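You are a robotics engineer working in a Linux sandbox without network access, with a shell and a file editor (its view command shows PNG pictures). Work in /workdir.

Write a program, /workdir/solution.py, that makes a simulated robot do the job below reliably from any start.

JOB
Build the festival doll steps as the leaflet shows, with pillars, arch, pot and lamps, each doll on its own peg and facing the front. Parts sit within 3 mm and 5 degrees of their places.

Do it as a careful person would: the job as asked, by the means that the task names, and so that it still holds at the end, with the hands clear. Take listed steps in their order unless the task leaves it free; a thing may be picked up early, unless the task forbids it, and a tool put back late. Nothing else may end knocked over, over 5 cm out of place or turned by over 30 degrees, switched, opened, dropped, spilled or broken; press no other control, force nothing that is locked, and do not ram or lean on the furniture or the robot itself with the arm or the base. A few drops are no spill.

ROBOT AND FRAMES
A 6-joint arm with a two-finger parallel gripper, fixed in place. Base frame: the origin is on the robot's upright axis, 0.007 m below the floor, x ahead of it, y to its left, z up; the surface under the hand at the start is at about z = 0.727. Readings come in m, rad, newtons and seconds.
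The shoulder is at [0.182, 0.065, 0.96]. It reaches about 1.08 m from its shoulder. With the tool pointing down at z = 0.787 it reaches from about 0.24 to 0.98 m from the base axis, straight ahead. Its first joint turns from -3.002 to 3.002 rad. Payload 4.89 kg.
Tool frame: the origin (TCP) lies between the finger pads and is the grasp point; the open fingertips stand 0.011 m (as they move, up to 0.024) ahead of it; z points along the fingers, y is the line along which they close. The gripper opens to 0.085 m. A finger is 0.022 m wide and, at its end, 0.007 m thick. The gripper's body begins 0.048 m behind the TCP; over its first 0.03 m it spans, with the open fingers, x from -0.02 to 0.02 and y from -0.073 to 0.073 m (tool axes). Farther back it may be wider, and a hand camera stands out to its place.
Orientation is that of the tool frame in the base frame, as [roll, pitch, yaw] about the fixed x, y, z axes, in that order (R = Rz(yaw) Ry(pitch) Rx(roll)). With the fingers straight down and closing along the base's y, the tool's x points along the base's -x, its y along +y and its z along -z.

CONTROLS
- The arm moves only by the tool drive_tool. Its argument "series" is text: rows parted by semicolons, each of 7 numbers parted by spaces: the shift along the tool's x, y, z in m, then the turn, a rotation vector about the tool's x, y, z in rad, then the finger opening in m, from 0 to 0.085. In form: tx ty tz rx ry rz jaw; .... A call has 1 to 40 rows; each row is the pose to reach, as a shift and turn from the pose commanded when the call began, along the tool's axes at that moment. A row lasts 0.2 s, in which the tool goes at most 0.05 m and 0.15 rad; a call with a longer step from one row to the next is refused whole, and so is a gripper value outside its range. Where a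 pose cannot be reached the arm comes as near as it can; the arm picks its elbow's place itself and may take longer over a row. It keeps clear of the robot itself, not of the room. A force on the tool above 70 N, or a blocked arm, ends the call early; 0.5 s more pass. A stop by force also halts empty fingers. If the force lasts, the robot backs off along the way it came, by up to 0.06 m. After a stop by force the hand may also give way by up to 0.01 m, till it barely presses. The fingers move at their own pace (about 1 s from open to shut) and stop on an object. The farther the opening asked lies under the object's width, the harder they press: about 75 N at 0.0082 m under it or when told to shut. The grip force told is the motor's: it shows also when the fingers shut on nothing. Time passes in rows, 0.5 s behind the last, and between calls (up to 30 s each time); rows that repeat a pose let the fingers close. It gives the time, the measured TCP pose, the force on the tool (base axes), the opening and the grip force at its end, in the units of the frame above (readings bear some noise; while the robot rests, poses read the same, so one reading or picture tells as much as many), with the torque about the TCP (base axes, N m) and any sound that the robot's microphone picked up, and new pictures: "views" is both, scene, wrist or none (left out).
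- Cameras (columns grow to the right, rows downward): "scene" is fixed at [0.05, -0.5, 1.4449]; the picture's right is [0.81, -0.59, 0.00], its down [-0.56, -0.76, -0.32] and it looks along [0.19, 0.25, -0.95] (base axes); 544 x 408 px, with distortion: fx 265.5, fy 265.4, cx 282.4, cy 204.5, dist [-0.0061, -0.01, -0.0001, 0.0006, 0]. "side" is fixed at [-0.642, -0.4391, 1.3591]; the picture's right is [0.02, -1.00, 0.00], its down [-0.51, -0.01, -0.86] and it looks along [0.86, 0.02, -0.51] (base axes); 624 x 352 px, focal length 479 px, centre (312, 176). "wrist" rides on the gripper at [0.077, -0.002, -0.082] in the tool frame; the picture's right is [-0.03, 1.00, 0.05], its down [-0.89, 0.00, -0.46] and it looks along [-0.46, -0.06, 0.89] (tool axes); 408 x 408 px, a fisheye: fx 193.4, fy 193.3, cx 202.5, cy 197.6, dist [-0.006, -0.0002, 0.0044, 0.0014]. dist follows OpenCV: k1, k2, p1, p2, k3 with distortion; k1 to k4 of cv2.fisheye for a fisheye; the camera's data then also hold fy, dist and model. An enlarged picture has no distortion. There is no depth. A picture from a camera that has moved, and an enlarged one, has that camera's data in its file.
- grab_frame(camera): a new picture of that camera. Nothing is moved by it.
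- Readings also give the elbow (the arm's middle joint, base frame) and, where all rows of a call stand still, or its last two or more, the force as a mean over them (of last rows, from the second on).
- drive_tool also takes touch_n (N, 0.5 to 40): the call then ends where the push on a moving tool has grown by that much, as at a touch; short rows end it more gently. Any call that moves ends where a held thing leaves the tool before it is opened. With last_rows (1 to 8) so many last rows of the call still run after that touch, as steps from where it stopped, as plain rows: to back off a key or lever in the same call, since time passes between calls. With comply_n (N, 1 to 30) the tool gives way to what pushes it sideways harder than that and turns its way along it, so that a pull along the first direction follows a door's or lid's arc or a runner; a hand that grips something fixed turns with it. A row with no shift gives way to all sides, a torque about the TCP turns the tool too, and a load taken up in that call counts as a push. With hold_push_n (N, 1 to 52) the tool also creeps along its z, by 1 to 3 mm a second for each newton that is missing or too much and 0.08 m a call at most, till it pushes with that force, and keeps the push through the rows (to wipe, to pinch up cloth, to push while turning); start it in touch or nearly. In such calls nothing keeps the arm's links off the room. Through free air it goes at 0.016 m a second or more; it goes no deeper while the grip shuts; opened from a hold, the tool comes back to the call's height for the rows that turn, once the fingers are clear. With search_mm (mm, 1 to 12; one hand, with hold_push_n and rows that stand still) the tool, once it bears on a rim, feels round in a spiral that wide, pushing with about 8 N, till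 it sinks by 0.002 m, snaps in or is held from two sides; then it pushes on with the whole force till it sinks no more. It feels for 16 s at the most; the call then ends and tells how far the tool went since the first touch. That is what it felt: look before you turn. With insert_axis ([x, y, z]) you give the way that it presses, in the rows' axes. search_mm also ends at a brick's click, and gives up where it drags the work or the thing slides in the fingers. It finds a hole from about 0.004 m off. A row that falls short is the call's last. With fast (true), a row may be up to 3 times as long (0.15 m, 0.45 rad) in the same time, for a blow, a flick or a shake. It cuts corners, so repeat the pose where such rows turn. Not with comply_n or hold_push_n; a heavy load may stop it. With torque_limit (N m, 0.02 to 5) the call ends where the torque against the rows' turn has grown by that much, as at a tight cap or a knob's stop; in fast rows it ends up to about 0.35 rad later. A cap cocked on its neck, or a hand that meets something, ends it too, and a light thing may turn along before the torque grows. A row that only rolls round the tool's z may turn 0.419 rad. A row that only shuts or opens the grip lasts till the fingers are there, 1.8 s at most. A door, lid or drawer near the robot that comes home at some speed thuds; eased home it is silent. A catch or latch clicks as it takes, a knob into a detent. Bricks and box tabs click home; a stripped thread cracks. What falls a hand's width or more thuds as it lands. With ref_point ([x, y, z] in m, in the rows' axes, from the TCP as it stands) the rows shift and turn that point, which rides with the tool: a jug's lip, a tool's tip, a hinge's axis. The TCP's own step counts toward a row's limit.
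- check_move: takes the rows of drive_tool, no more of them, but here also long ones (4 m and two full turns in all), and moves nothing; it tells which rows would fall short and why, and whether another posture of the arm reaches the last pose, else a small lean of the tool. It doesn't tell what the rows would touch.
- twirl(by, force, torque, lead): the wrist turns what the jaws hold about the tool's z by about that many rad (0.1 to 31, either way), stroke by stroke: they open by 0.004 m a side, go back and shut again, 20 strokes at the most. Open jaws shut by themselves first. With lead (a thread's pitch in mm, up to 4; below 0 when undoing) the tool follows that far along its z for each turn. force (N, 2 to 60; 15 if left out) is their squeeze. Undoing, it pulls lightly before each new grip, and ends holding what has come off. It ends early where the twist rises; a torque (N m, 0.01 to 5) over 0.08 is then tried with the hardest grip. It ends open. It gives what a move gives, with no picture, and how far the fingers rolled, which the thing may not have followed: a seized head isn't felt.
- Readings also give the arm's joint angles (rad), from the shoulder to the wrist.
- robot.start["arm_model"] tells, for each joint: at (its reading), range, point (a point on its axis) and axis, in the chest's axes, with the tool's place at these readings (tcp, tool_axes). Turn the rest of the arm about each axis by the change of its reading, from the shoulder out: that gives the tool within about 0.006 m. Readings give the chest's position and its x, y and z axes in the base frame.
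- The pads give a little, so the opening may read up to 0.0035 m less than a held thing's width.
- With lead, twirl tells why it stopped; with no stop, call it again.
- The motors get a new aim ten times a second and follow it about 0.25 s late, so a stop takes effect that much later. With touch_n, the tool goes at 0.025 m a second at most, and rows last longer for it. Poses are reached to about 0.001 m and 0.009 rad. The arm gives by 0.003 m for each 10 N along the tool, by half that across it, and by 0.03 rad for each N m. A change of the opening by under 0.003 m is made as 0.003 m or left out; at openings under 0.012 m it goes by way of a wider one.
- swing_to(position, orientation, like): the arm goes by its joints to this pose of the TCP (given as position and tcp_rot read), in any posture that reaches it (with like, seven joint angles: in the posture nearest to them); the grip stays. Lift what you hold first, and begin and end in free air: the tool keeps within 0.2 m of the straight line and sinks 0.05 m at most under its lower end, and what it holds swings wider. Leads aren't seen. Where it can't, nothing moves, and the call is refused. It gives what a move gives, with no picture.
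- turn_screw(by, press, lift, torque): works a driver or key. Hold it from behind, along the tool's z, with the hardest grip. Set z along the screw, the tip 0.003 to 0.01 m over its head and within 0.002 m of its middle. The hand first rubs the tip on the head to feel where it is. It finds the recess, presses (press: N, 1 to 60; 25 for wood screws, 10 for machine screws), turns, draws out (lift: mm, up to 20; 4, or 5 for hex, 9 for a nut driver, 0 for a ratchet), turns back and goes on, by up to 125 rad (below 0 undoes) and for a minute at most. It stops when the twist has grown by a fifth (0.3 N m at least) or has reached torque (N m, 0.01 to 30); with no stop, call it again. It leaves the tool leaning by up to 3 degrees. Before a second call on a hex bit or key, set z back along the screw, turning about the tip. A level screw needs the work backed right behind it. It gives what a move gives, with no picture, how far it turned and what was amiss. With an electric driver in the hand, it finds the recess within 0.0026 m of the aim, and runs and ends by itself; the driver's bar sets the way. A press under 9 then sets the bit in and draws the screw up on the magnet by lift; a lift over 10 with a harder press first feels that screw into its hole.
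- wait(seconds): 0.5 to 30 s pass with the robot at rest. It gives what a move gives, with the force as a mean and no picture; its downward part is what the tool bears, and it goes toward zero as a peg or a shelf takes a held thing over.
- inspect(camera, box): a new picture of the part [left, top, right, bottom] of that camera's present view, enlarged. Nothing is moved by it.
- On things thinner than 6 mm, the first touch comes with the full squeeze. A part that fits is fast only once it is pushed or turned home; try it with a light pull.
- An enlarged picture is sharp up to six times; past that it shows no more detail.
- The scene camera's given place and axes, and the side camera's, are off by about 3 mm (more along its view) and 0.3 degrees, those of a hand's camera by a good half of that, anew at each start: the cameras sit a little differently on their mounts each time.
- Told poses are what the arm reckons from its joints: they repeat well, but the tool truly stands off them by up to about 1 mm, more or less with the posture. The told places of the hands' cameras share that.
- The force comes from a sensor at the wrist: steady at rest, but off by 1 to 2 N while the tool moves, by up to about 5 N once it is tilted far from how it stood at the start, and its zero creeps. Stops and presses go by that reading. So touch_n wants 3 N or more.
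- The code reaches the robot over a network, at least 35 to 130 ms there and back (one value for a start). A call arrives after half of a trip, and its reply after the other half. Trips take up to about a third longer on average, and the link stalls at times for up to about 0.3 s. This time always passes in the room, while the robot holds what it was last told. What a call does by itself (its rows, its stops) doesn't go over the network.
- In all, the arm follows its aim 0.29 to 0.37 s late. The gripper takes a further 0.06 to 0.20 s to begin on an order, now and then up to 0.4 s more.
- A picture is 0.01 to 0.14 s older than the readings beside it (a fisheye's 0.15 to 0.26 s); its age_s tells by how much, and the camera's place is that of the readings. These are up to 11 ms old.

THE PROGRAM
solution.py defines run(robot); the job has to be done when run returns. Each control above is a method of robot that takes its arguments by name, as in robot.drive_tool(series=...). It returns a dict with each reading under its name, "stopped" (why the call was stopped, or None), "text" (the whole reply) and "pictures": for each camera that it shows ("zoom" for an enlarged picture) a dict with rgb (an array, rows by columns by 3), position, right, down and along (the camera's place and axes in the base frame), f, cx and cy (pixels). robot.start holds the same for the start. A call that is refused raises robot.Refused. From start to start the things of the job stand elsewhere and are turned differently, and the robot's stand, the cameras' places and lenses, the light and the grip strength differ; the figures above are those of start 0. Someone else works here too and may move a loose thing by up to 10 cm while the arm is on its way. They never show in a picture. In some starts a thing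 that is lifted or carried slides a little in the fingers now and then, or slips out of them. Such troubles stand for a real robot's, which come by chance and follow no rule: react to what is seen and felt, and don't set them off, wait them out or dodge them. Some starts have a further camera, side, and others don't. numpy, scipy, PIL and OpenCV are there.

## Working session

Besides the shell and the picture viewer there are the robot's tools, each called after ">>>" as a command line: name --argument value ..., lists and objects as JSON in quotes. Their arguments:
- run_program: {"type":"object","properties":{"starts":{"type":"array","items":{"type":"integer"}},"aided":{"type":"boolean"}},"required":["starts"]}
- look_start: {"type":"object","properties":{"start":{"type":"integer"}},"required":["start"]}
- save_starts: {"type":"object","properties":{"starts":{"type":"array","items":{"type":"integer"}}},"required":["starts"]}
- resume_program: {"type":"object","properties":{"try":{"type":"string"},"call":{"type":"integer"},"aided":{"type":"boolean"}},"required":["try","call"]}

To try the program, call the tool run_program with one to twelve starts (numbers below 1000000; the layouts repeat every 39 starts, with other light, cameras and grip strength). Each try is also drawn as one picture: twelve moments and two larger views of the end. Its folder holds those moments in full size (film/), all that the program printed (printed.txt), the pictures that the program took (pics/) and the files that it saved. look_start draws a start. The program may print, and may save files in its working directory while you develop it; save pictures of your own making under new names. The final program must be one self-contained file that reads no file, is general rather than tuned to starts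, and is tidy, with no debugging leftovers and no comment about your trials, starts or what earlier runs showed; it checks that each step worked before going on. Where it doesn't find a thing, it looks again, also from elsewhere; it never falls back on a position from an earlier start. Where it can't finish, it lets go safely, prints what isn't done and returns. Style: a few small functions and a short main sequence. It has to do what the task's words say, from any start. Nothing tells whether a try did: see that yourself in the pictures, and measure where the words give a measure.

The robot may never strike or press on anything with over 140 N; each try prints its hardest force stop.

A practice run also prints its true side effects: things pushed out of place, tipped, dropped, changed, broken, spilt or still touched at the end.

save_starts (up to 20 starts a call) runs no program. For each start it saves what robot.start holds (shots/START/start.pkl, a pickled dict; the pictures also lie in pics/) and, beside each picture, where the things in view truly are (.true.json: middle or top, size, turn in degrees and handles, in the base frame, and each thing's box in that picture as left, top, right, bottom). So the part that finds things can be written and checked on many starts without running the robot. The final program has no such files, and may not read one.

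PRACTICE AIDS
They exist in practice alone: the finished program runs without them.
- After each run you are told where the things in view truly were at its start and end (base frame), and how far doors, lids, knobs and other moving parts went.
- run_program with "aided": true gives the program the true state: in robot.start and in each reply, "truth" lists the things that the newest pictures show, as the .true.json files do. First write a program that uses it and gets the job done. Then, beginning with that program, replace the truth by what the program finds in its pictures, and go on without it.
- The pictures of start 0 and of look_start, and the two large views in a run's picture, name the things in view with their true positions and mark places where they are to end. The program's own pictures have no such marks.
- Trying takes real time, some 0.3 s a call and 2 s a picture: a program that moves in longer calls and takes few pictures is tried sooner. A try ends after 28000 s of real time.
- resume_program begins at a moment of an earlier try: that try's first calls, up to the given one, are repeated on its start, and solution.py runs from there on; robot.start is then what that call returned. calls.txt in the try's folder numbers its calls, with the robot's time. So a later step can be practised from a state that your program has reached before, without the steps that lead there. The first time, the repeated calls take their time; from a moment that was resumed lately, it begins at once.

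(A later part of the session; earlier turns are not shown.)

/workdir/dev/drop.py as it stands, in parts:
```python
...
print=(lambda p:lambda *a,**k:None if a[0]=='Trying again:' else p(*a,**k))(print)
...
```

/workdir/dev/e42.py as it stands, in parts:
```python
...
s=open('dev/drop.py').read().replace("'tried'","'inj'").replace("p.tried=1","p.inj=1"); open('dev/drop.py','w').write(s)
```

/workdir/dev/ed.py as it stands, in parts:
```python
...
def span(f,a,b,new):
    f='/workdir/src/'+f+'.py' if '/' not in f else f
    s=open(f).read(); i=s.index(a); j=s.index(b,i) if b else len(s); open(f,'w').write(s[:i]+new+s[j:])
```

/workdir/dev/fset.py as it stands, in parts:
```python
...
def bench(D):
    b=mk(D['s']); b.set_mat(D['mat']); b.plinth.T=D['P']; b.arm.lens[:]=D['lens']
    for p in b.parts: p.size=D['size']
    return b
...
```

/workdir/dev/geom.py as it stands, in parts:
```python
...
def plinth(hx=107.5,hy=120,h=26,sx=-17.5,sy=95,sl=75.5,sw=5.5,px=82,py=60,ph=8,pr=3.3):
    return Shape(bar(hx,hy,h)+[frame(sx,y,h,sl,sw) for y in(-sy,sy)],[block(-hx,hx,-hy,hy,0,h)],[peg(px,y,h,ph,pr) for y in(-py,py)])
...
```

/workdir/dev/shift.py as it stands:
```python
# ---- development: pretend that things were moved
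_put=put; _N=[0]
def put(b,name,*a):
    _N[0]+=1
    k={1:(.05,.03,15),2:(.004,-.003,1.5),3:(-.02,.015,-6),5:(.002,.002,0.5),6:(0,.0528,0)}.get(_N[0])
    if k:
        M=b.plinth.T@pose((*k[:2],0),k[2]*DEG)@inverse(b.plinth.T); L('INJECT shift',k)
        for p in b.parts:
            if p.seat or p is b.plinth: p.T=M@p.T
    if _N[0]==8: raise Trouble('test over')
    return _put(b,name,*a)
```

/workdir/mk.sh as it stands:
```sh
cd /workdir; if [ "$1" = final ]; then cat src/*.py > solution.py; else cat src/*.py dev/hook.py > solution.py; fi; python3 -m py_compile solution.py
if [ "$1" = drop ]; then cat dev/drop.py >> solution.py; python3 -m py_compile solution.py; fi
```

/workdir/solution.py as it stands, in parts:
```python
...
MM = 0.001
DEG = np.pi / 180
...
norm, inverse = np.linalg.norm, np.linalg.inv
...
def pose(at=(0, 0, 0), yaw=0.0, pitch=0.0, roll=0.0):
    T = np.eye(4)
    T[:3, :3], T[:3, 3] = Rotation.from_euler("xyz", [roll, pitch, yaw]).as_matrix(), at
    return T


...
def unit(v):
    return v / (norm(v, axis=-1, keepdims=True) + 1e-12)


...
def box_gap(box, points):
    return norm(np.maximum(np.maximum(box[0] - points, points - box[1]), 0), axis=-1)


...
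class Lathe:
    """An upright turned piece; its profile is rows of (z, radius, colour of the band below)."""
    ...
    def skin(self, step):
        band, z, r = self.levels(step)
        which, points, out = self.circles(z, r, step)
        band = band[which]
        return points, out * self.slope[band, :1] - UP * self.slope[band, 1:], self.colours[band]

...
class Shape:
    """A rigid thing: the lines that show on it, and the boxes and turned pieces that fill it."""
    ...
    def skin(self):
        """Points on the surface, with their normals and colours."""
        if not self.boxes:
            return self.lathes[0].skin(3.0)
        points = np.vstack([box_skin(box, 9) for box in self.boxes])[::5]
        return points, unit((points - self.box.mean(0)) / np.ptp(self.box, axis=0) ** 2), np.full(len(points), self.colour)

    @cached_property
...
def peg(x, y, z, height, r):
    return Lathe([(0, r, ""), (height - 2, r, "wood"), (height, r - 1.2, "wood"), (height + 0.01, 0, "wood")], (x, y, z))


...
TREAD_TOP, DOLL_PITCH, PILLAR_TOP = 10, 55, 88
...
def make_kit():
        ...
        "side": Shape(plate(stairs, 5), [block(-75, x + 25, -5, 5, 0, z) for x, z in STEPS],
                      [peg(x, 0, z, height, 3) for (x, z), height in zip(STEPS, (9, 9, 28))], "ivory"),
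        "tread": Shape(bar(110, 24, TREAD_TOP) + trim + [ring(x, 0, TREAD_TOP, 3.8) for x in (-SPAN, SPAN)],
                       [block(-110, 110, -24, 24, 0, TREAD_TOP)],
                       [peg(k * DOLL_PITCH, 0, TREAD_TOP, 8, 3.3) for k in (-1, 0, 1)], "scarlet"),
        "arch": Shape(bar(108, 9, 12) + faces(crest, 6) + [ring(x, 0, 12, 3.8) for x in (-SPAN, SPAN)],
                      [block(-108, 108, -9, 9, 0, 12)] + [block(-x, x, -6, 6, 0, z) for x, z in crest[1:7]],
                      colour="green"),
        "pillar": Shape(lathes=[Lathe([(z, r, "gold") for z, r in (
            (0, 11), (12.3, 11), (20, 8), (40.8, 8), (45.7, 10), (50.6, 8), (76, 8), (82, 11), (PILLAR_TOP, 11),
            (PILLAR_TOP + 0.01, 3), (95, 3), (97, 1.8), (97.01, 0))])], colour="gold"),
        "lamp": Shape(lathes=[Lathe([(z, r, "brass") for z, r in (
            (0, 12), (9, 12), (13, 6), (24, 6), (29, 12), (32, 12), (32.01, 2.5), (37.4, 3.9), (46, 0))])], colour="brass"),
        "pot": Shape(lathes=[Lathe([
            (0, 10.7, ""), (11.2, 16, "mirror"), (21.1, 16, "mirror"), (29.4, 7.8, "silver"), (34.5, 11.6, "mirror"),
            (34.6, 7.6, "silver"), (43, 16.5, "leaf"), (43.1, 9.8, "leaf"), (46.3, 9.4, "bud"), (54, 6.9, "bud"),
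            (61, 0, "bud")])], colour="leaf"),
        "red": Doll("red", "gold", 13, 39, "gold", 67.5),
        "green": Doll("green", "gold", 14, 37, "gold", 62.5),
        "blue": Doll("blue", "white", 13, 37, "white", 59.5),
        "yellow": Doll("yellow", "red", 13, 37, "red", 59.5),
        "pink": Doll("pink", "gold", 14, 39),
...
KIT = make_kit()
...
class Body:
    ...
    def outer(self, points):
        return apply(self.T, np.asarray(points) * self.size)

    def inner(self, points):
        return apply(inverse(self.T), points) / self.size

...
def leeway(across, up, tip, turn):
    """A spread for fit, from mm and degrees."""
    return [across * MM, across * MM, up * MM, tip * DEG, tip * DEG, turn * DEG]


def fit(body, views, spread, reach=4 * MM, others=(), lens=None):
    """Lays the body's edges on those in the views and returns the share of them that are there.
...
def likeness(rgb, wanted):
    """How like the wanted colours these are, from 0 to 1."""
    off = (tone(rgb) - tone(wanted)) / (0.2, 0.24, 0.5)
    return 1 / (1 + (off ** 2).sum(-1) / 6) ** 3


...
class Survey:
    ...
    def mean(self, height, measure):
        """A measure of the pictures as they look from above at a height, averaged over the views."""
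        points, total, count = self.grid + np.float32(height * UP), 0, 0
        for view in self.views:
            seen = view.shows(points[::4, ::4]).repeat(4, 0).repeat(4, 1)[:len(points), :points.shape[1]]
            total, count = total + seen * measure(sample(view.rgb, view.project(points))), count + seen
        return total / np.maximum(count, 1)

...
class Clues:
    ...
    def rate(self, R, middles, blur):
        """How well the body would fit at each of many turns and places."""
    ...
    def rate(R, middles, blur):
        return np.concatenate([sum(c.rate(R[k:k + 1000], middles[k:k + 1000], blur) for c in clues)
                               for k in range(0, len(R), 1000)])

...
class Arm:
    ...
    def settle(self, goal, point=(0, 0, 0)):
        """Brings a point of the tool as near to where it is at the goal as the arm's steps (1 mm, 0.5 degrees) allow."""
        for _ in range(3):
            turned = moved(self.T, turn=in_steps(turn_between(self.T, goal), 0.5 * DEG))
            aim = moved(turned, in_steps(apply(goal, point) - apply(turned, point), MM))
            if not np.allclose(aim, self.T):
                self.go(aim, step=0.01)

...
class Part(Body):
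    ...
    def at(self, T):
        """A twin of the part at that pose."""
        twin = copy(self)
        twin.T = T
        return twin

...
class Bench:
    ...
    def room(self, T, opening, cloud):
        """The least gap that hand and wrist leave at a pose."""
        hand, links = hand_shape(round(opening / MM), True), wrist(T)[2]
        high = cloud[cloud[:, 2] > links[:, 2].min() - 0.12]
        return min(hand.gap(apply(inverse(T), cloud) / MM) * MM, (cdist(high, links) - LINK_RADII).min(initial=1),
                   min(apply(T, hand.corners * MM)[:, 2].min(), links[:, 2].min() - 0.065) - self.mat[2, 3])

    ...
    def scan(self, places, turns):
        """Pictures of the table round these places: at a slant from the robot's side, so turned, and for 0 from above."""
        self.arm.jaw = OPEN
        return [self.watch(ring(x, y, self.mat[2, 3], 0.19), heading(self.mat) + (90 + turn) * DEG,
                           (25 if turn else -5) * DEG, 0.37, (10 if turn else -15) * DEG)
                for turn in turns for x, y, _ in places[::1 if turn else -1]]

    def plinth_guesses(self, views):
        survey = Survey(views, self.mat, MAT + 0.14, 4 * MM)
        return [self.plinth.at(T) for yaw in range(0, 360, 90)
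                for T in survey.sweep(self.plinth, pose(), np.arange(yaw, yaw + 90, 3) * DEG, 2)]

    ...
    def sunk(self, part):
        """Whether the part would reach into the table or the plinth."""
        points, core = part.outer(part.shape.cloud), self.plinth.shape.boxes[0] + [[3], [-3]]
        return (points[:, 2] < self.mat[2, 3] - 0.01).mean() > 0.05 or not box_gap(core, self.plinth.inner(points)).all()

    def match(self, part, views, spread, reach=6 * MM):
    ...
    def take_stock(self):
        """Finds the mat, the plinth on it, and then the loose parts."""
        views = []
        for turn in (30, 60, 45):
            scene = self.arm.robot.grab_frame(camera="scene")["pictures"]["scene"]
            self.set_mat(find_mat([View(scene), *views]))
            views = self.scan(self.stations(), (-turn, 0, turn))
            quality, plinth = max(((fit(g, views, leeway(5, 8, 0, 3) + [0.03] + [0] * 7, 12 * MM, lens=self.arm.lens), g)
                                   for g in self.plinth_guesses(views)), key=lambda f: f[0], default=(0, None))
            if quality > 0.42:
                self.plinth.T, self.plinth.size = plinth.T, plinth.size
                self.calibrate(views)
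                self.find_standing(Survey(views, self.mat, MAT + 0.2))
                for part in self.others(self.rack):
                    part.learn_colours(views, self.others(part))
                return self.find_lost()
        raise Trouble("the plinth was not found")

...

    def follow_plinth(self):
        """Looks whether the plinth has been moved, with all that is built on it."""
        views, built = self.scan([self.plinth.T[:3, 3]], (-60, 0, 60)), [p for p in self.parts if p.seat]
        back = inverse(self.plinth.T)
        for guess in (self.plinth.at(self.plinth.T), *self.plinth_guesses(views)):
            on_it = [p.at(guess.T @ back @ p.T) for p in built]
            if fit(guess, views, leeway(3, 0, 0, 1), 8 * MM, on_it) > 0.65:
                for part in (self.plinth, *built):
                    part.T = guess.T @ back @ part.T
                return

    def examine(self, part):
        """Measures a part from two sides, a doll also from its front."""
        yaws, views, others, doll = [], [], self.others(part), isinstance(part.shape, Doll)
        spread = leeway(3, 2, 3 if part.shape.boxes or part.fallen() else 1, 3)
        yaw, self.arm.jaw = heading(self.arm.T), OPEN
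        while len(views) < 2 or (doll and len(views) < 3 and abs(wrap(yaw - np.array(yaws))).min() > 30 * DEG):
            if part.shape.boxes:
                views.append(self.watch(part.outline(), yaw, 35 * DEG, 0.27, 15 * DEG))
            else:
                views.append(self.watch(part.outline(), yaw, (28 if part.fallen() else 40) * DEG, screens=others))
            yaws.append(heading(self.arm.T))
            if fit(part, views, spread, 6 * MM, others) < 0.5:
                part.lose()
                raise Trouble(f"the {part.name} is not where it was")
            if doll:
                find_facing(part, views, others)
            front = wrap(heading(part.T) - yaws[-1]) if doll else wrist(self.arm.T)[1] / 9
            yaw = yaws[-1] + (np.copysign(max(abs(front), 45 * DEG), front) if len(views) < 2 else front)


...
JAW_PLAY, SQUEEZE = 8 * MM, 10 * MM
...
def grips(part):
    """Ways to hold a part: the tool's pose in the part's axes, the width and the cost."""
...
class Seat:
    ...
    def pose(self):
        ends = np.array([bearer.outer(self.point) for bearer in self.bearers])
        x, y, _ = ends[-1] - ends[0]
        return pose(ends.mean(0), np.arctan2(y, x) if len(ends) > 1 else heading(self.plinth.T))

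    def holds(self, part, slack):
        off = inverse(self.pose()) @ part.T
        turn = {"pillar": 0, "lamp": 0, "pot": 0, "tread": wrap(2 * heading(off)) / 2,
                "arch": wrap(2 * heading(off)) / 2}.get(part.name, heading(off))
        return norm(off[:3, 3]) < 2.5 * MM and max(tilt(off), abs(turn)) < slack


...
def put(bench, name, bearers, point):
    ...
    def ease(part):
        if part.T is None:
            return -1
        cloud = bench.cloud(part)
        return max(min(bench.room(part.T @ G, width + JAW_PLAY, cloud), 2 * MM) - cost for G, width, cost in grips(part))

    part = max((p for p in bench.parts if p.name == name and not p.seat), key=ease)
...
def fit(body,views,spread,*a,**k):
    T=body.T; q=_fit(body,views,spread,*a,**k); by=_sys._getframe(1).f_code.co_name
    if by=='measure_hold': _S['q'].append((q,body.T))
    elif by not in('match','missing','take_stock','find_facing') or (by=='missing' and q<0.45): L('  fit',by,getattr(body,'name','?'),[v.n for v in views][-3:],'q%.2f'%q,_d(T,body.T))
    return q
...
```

```bash
cd /workdir && cat > dev/e70.py <<'EOF'
from dev.ed import *
span('g_bench','    def follow_plinth(self):','    def examine(self, part):','''    def follow_plinth(self):
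        """Looks whether the plinth has been moved, with all that is built on it."""
        views, back = self.scan([self.plinth.T[:3, 3]], (-60, 0, 60)), inverse(self.plinth.T)
        built = sorted((p for p in self.parts if p.seat), key=lambda p: p.T[2, 3])
        for guess in (self.plinth.at(self.plinth.T), *self.plinth_guesses(views)):
            twins = [p.at(guess.T @ back @ p.T) for p in built]
            if fit(guess, views, leeway(3, 0, 0, 1), 8 * MM, twins) > 0.65:
                self.plinth.T = guess.T
                for part in built:
                    part.T = guess.T @ back @ part.T
                    if not part.seat.holds(part, 5 * DEG):
                        part.T = part.seat.pose()
                return

''')
EOF
python3 -m dev.e70 && sh mk.sh && cat dev/shift.py >> solution.py; awk 'length>120{print FILENAME":"FNR": "length}' src/*.py; cat src/e_find.py
```

```text
src/b_shapes.py:112: 123
src/b_shapes.py:166: 121
src/c_kit.py:41: 124
src/e_find.py:106: 122
src/e_find.py:165: 127
src/f_arm.py:107: 121
src/g_bench.py:134: 122
src/g_bench.py:161: 121
src/g_bench.py:209: 121
src/h_build.py:293: 121
# ---------------------------------------------------------------- finding things

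TABLE_Z, MAT, KIT_SIZE = 0.73, np.array([0.77, 0.32]), 0.96 * MM
PALETTE = {
    "red": (128, 47, 51), "green": (48, 88, 54), "blue": (44, 58, 94), "yellow": (125, 98, 46),
    "pink": (124, 65, 88), "orange": (128, 65, 47), "white": (160, 148, 140), "purple": (77, 52, 90),
    "gold": (145, 112, 58), "brass": (160, 130, 75), "silver": (125, 112, 105), "mirror": (58, 62, 80),
    "leaf": (50, 100, 65), "bud": (120, 82, 56), "head": (52, 46, 44), "ivory": (145, 122, 105),
    "scarlet": (160, 66, 62), "wood": (160, 116, 85)}


def tone(rgb):
    """Two hues and the brightness, on a log scale."""
    c = np.log(np.asarray(rgb, np.float32) + 12)
    return np.stack([c[..., 0] - c[..., 1], c[..., 2] - c[..., 1], c.max(-1)], -1)


def mat_likeness(rgb):
    red, blue, _ = np.moveaxis(tone(rgb), -1, 0)
    return np.clip((blue - red) / 0.2, 0, 1) * (red < 0.08) * (blue > -0.05)


def likeness(rgb, wanted):
    """How like the wanted colours these are, from 0 to 1."""
    off = (tone(rgb) - tone(wanted)) / (0.2, 0.24, 0.5)
    return 1 / (1 + (off ** 2).sum(-1) / 6) ** 3


def seen_colours(body, views, others):
    """The colours that the views show on the body where it faces them, and the names of its own colours there."""
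    points, normals, names = body.shape.skin
    colours, named = [np.empty((0, 3))], [names[:0]]
    for view in views:
        eye = body.inner(view.eye)
        seen = (unit(eye - points) * normals).sum(1) > 0.3
        seen[seen] = ~body.shape.hides(points[seen], eye) & view.shows(body.outer(points[seen]), others)
        if seen.any():
            colours.append(sample(view.rgb, view.project(body.outer(points[seen]))))
            named.append(names[seen])
    return np.vstack(colours), np.concatenate(named)


def colour_match(part, views, others):
    colours, names = seen_colours(part, views, others)
    return sum(likeness(colours[names == name], part.palette[name]).sum() for name in set(names)) / (len(names) + 1)


def squared_slopes(rgb):
    """The picture's slopes as complex numbers, squared so that an edge counts alike whichever side is lighter."""
    return ((cv2.Sobel(rgb, -1, 1, 0) + 1j * cv2.Sobel(rgb, -1, 0, 1)) ** 2).sum(-1)


class Survey:
    """A patch of the table, seen in some views, in which shapes are sought at all places and turns."""

    def __init__(self, views, T, extent, cell=1.5 * MM):
        self.views, self.T, self.cell, self.fields = views, T, cell, {}
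        x, y = np.meshgrid(*(np.arange(-e / 2, e / 2, cell) for e in extent))
        self.grid = apply(T, np.stack([x, y, 0 * x], -1)).astype(np.float32)
        self.padded = [fft.next_fast_len(n + 64) for n in x.shape]

    def mean(self, height, measure):
        """A measure of the pictures as they look from above at a height, averaged over the views."""
        points, total, count = self.grid + np.float32(height * UP), 0, 0
        for view in self.views:
            seen = view.shows(points[::4, ::4]).repeat(4, 0).repeat(4, 1)[:len(points), :points.shape[1]]
            total, count = total + seen * measure(sample(view.rgb, view.project(points))), count + seen
        return total / np.maximum(count, 1)

    def bare_spots(self):
        """Points where the mat is bare, and how far round each it is so."""
        bare = ndimage.median_filter(self.mean(0, mat_likeness), 3) > 0.3
        radius = ndimage.distance_transform_edt(bare)[::10, ::10] * self.cell
        return self.grid[::10, ::10][radius > 0.022], radius[radius > 0.022]

    def field(self, level):
        """The spectrum of the edge directions at a height in mm."""
        def directions(rgb):
            g = squared_slopes(rgb) / (4 * (rgb.mean(-1) + 50)) ** 2
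            return g / (abs(g) + 0.12 ** 2)

        if level not in self.fields:
            self.fields[level] = fft.fft2(self.mean(level * MM, directions).astype(np.complex64), self.padded)
        return self.fields[level]

    def sweep(self, body, rest, yaws, count):
        """The likeliest poses of a body that lies as rest tells."""
        lying = Body(body.shape, rest, body.size)
        points, tangents = body.shape.edges(lying.inner(100 * UP))
        points, tangents = lying.outer(points), tangents @ rest[:3, :3].T
        level = abs(tangents[:, 2]) < 0.6
        spot, way = points[level, :2] @ [1, 1j] / self.cell, unit(tangents[level, :2]) @ [1j, -1]
        heights = np.round(points[level, 2] / (4 * MM)) * 4
        rows, columns = self.grid.shape[:2]
        best, turn = np.zeros((2, rows, columns), np.float32)
        for yaw in yaws:
            at, spectrum = np.round(spot * np.exp(1j * yaw)), 0
            for height in np.unique(heights):
                stencil, k = np.zeros(self.padded, np.complex64), heights == height
                np.add.at(stencil, (at[k].imag.astype(int), at[k].real.astype(int)), way[k] ** 2 * np.exp(2j * yaw))
                spectrum = spectrum + self.field(height) * fft.fft2(stencil).conj()
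            score = fft.ifft2(spectrum).real[:rows, :columns] / len(spot)
            turn[score > best], best = yaw, np.maximum(best, score)
        skin, _, names = body.shape.skin
        height = lying.outer(skin[names == body.shape.colour])[:, 2].mean()
        colour = ndimage.uniform_filter(self.mean(height, lambda rgb: likeness(rgb, body.palette[body.shape.colour])), 15)
        peaks = np.argwhere((best == ndimage.maximum_filter(best, int(0.02 / self.cell))) & (best > 0.05))
        peaks = sorted(map(tuple, peaks), key=lambda k: -best[k] * (colour[k] + 0.1))[:count]
        return [pose(self.grid[k], heading(self.T) + turn[k]) @ rest for k in peaks]


class Clues:
    """What in one view may belong to a lost body: its colour, and the edges that no known thing accounts for."""

    def __init__(self, body, view, others):
        edges = cv2.Canny(np.uint8(110 * np.log1p(view.rgb / 30)), 20, 40, L2gradient=True)
        for known in others:
            for uv in Traces(known, view, [b for b in others if b is not known], MM).uv.round().astype(int):
                cv2.circle(edges, uv.tolist(), 2, 0, -1)
        slant = np.angle(-squared_slopes(view.rgb))
        gaps = [cv2.distanceTransform(np.uint8((edges == 0) | (abs(wrap(slant - k * np.pi / 4)) > 0.7)), cv2.DIST_L2, 3)
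                for k in range(8)]
        self.view, self.gaps = view, np.pad(gaps, ((0, 0), (1, 1), (1, 1)), constant_values=99)
        self.colour = np.pad(cv2.blur(likeness(view.rgb, body.palette[body.shape.colour]), (7, 7)), 1)
        skin, _, names = body.shape.skin
        spots, middle = skin[names == body.shape.colour], body.shape.box.mean(0)
        self.spots = (spots[::len(spots) // 11] - middle) * 0.8 * body.size
        self.bits = (body.shape.aspects - middle) * body.size

    def rate(self, R, middles, blur):
        """How well the body would fit at each of many turns and places."""
        sight = (((self.view.eye - middles)[:, None] @ R)[:, 0] @ SIGHTS.T).argmax(1)
        points = np.hstack([self.bits[sight], np.broadcast_to(self.spots, (len(R), *self.spots.shape))])
        uv = self.view.project(points @ R.transpose(0, 2, 1) + middles[:, None])
        du, dv = np.moveaxis(uv[:, 40:80] - uv[:, :40], -1, 0)
        u, v = np.moveaxis(np.clip(uv + 1.5, 0, np.array(self.colour.shape[::-1]) - 1).astype(int), -1, 0)
        way = np.round(np.arctan2(dv, du) * 8 / np.pi).astype(int)
        along, across = (1 / (1 + (self.gaps[(way + k) % 8, v[:, :40], u[:, :40]] / blur) ** 2) for k in (0, 4))
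        return (along - across / 2).mean(1) * (0.2 + self.colour[v[:, 80:], u[:, 80:]].mean(1))


def hunt(body, views, others, ground, count=64000):
    """The likeliest poses of a body that may lie anyhow on these points: chance poses, bettered and thinned out."""
    rng, clues = np.random.default_rng(), [Clues(body, view, others) for view in views]
    middle, (x, y, z) = body.shape.box.mean(0), np.ptp(body.shape.box, axis=0) * body.size / 2

    def rate(R, middles, blur):
        return np.concatenate([sum(c.rate(R[k:k + 1000], middles[k:k + 1000], blur) for c in clues)
                               for k in range(0, len(R), 1000)])

    R = Rotation.random(count, rng).as_matrix()
    height = (R[:, 2] @ (middle - body.shape.corners).T).max(1) * body.size
    low = np.argsort(height)[(count * rng.random(count) ** 3).astype(int)]
    R, middles = R[low], rng.choice(ground, count) + height[low, None] * UP
    for keep, blur in ((2000, 1), (1200, 0.7), (800, 0.5), (500, 0.3), (300, 0.2)):
        blur *= 10 if body.shape.boxes else 6
        scores = rate(R, middles, blur)
        for _ in range(20):
            order = np.argsort(-scores)
            kinds = np.hstack([middles / 0.015, R[..., 2] * 1.5, R[..., 0] * bool(body.shape.boxes)]).round()
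            best = order[np.sort(np.unique(kinds[order] @ rng.random(9), return_index=True)[1])[:keep]]
            shift, turn = rng.normal(size=(2, len(best), 3)) * rng.random((2, len(best), 1)) * blur * MM
            new = (R[best] @ Rotation.from_rotvec(1.5 * turn / np.hypot((y, x, x), (z, z, y))).as_matrix(),
                   middles[best] + shift)
            R, middles, scores = (np.concatenate([a[best], b]) for a, b in zip((R, middles, scores), (*new, rate(*new, blur))))
    found = []
    for k in np.argsort(-scores):
        near = [j for j in found if norm(middles[k] - middles[j]) < 0.015]
        if len(near) < 4 and all(norm(R[k, :, 2] - R[j, :, 2]) > 0.5 for j in near):
            found.append(k)
    return [moved(pose(middles[k]), turn=Rotation.from_matrix(R[k]).as_rotvec()) @ pose(-middle * body.size)
            for k in found[:24]]


def find_mat(views):
    """The rough pose of the blue mat, with x along it."""
    survey = Survey(views, pose((0.3, 0, TABLE_Z)), (1.8, 2.2), 0.01)
    blue = survey.mean(0, mat_likeness).astype(np.float32)
    y, x = np.mgrid[-0.5:0.505:0.01, -0.5:0.505:0.01]
    found = []
    for yaw in np.arange(0, np.pi, 2 * DEG):
        p = (x + 1j * y) * np.exp(-1j * yaw)
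        out = np.maximum(abs(p.real) - MAT[0] / 2, abs(p.imag) - MAT[1] / 2)
        inside, around = (out < 0) & (out > -0.07), (out > 0) & (out < 0.04)
        score = cv2.filter2D(blue, -1, inside / inside.sum() - around / around.sum(), borderType=cv2.BORDER_CONSTANT)
        found.append((score.max(), pose(survey.grid.reshape(-1, 3)[score.argmax()], yaw)))
    return max(found, key=lambda f: f[0])[1]


def find_facing(doll, views, others):
    """Turns a doll's pose about its axis so that its face and eyes match the views; returns how well they do."""
    radius = 9.4
    yaw, z = np.meshgrid(np.arange(0, 360, 0.25) * DEG, np.arange(-2.5, 4.9, 0.25))
    arc, head = abs(wrap(yaw)) * radius, toward(yaw) * np.sqrt(radius ** 2 - z ** 2)[..., None] + UP * z[..., None]
    face = np.clip(np.min([13 - arc, 4.15 - z, np.hypot(arc - 3.85, z - 0.5) - 1.3], 0) / 0.4, -1, 1)
    score, total, points = np.zeros(yaw.shape[1]), 1, head + UP * doll.shape.head
    for view in views:
        twin = Body(doll.shape, doll.T, doll.size)
        fit(twin, [view], leeway(0.5, 0, 1, 0), MM, others)
        weight = np.maximum((unit(twin.inner(view.eye) - points) * unit(head)).sum(-1) - 0.35, 0)
        weight *= view.shows(twin.outer(points), others)
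        if weight.any():
            light = tone(sample(view.rgb, view.project(twin.outer(points))))[..., 2]
            skin = np.clip((light - np.percentile(light[weight > 0], 4) - 0.4) / 0.3, -1, 1) * weight
            score, total = score + fft.irfft((fft.rfft(skin) * fft.rfft(face).conj()).sum(0)), total + weight.sum()
    doll.T = doll.T @ pose(yaw=yaw[0, score.argmax()])
    return float(score.max() / total)
```

```bash
cd /workdir && cat > dev/e71.py <<'EOF'
from dev.ed import *
sub('b_shapes','''        return points, unit((points - self.box.mean(0)) / np.ptp(self.box, axis=0) ** 2), np.full(len(points), self.colour)
''','''        normals = unit((points - self.box.mean(0)) / np.ptp(self.box, axis=0) ** 2)
        return points, normals, np.full(len(points), self.colour)
''')
sub('b_shapes','''    return Lathe([(0, r, ""), (height - 2, r, "wood"), (height, r - 1.2, "wood"), (height + 0.01, 0, "wood")], (x, y, z))
''','''    profile = (0, r), (height - 2, r), (height, r - 1.2), (height + 0.01, 0)
    return Lathe([(*row, "wood") for row in profile], (x, y, z))


def turned_part(colour, *profile):
    return Shape(lathes=[Lathe([(*row, colour) for row in profile])], colour=colour)
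''')
span('c_kit','        "pillar": Shape(','        "pot": Shape(','''        "pillar": turned_part("gold", (0, 11), (12.3, 11), (20, 8), (40.8, 8), (45.7, 10), (50.6, 8), (76, 8),
                              (82, 11), (PILLAR_TOP, 11), (PILLAR_TOP + 0.01, 3), (95, 3), (97, 1.8), (97.01, 0)),
        "lamp": turned_part("brass", (0, 12), (9, 12), (13, 6), (24, 6), (29, 12), (32, 12), (32.01, 2.5),
                            (37.4, 3.9), (46, 0)),
''')
sub('e_find','''        height = lying.outer(skin[names == body.shape.colour])[:, 2].mean()
        colour = ndimage.uniform_filter(self.mean(height, lambda rgb: likeness(rgb, body.palette[body.shape.colour])), 15)
''','''        height, wanted = lying.outer(skin[names == body.shape.colour])[:, 2].mean(), body.palette[body.shape.colour]
        colour = ndimage.uniform_filter(self.mean(height, lambda rgb: likeness(rgb, wanted)), 15)
''')
sub('e_find','''            R, middles, scores = (np.concatenate([a[best], b]) for a, b in zip((R, middles, scores), (*new, rate(*new, blur))))
''','''            old = R[best], middles[best], scores[best]
            R, middles, scores = map(np.concatenate, zip(old, (*new, rate(*new, blur))))
''')
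sub('f_arm','''"""Brings a point of the tool as near to where it is at the goal as the arm's steps (1 mm, 0.5 degrees) allow."""''',
 '''"""Brings a point of the tool as near to its goal as the arm's steps (1 mm, 0.5 degrees) allow."""''')
sub('g_bench','''"""Pictures of the table round these places: at a slant from the robot's side, so turned, and for 0 from above."""''',
 '''"""Pictures of these places: at a slant from the robot's side, so turned; for turn 0, from above."""''')
sub('g_bench','''        return (points[:, 2] < self.mat[2, 3] - 0.01).mean() > 0.05 or not box_gap(core, self.plinth.inner(points)).all()
''','''        under = points[:, 2] < self.mat[2, 3] - 0.01
        return under.mean() > 0.05 or not box_gap(core, self.plinth.inner(points)).all()
''')
sub('g_bench','''        views = []
        for turn in (30, 60, 45):''','''        views, spread = [], leeway(5, 8, 0, 3) + [0.03] + [0] * 7
        for turn in (30, 60, 45):''')
sub('g_bench','''max(((fit(g, views, leeway(5, 8, 0, 3) + [0.03] + [0] * 7, 12 * MM, lens''','''max(((fit(g, views, spread, 12 * MM, lens''')
sub('h_build','''        return max(min(bench.room(part.T @ G, width + JAW_PLAY, cloud), 2 * MM) - cost for G, width, cost in grips(part))
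''','''        return max(min(bench.room(part.T @ grip, width + JAW_PLAY, cloud), 2 * MM) - cost
                   for grip, width, cost in grips(part))
''')
EOF
python3 -m dev.e71 && sh mk.sh && cat dev/shift.py >> solution.py; awk 'length>120{print FILENAME":"FNR": "length}' src/*.py; python3 -c "
import solution as s; print(s.KIT['pillar'].box, s.KIT['lamp'].box)"; python3 -m pyflakes solution.py 2>&1 | head
```

```text
[[-11.   -11.     0.  ]
 [ 11.    11.    97.01]] [[-12. -12.   0.]
 [ 12.  12.  46.]]
python3.13: No module named pyflakes
```

>>> run_program --starts '[163,166]' --aided true

```text
start 163: the program ran to its end; ended at 1356 s after 635 calls; force stops 0; side effects: none; picture: runs/036_start163/film.png
truly, at the start (base frame, m): doll steps plinth middle [0.42, -0.211, 0.747], turned -124.0 degrees; white stepped side middle [0.544, -0.136, 0.804], turned 52.0 degrees; white stepped side middle [0.573, -0.099, 0.804], turned 52.0 degrees; red tread middle [0.152, -0.34, 0.75], turned 46.0 degrees; red tread middle [0.214, -0.377, 0.75], turned 46.0 degrees; red tread middle [0.267, -0.437, 0.75], turned 34.0 degrees; gold pillar middle [0.439, -0.037, 0.779], turned 6.0 degrees; gold pillar middle [0.437, 0.005, 0.779], turned 24.0 degrees; green arch middle [0.327, -0.482, 0.756], turned 52.0 degrees; white doll middle [0.5, 0.136, 0.757], turned 54.0 degrees; orange doll middle [0.47, 0.092, 0.76], turned 77.0 degrees; purple doll middle [0.456, 0.052, 0.757], turned 176.0 degrees; blue doll middle [0.633, 0.049, 0.762], turned 32.0 degrees; pink doll middle [0.673, -0.032, 0.761], turned 135.0 degrees; yellow doll middle [0.511, 0.019, 0.762], turned 36.0 degrees; red doll middle [0.647, -0.074, 0.766], turned 172.0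 degrees
truly, at the end (base frame, m): doll steps plinth middle [0.421, -0.212, 0.747], turned -124.0 degrees; white stepped side middle [0.391, -0.297, 0.815], turned -124.0 degrees; white stepped side middle [0.488, -0.151, 0.815], turned -124.0 degrees; red tread middle [0.154, -0.338, 0.75], turned 46.0 degrees; red tread middle [0.438, -0.223, 0.83], turned 56.0 degrees; red tread middle [0.403, -0.199, 0.789], turned 56.0 degrees; gold pillar middle [0.439, -0.037, 0.779], turned 6.0 degrees; gold pillar middle [0.437, 0.005, 0.779], turned 24.0 degrees; green arch middle [0.327, -0.482, 0.756], turned 52.0 degrees; orange doll middle [0.47, 0.092, 0.76], turned 77.0 degrees; purple doll middle [0.456, 0.052, 0.757], turned 176.0 degrees; blue doll middle [0.633, 0.049, 0.762], turned 32.0 degrees; pink doll middle [0.673, -0.032, 0.761], turned 135.0 degrees; yellow doll middle [0.511, 0.019, 0.762], turned 36.0 degrees; red doll middle [0.647, -0.074, 0.766], turned 172.0 degrees; silver toy pot middle [0.568, -0.031, 0.763], turned 165.0 degrees
Trying again: the seat of the side is not where it was
Trying again: the seat of the tread is not where it was
Trying again: the tread does not go home
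Trying again: the tread does not go home
Not finished: the tread does not go home. Not in place: tread, arch, pillar, pillar, lamp, lamp, pot, red, green, blue, yellow, pink, orange, white, purple
real 2117 s, cpu 152 s, 139 views

start 166: the program ran to its end; ended at 1130 s after 577 calls; force stops 0; side effects: the hand isn't clear of golu tread2; picture: runs/036_start166/film.png
truly, at the start (base frame, m): doll steps plinth middle [0.319, -0.326, 0.75], turned -151.0 degrees; white stepped side middle [0.462, -0.256, 0.808], turned 47.0 degrees; white stepped side middle [0.493, -0.221, 0.808], turned 47.0 degrees; red tread middle [0.038, -0.43, 0.753], turned 47.0 degrees; red tread middle [0.092, -0.48, 0.753], turned -129.0 degrees; red tread middle [0.131, -0.53, 0.753], turned 49.0 degrees; gold pillar middle [0.358, -0.148, 0.783], turned -36.0 degrees; gold pillar middle [0.367, -0.079, 0.783], turned -77.0 degrees; green arch middle [0.21, -0.589, 0.759], turned 47.0 degrees; white doll middle [0.5, -0.024, 0.76], turned 25.0 degrees; orange doll middle [0.436, 0.017, 0.763], turned 114.0 degrees; purple doll middle [0.465, -0.067, 0.76], turned -72.0 degrees; blue doll middle [0.529, -0.116, 0.765], turned 77.0 degrees; pink doll middle [0.48, -0.165, 0.764], turned 167.0 degrees; yellow doll middle [0.567, -0.071, 0.765], turned -128.0 degrees; red doll middle [0.387, -0.048, 0.769], turned -142.0 degrees
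truly, at the end (base frame, m): doll steps plinth middle [0.32, -0.326, 0.75], turned -151.0 degrees; white stepped side middle [0.253, -0.391, 0.82], turned -151.0 degrees; white stepped side middle [0.406, -0.297, 0.814], turned -151.0 degrees; red tread middle [0.307, -0.303, 0.793], turned 32.0 degrees; red tread middle [0.329, -0.342, 0.833], turned -149.0 degrees; red tread middle [0.132, -0.529, 0.753], turned 50.0 degrees; gold pillar middle [0.359, -0.148, 0.783], turned -36.0 degrees; gold pillar middle [0.367, -0.079, 0.783], turned -77.0 degrees; green arch middle [0.21, -0.589, 0.759], turned 47.0 degrees; white doll middle [0.5, -0.024, 0.76], turned 25.0 degrees; orange doll middle [0.436, 0.017, 0.763], turned 114.0 degrees; purple doll middle [0.465, -0.067, 0.76], turned -72.0 degrees; blue doll middle [0.529, -0.116, 0.765], turned 77.0 degrees; pink doll middle [0.48, -0.165, 0.764], turned 167.0 degrees; yellow doll middle [0.567, -0.071, 0.765], turned -128.0 degrees; red doll middle [0.387, -0.048, 0.769], turned -142.0 degrees
Trying again: the seat of the side is not where it was
Trying again: the tread does not go home
Trying again: the tread does not go home
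Trying again: the tread does not go home
Not finished: the tread does not go home. Not in place: tread, arch, pillar, pillar, lamp, lamp, pot, red, green, blue, yellow, pink, orange, white, purple
real 1572 s, cpu 147 s, 138 views
```

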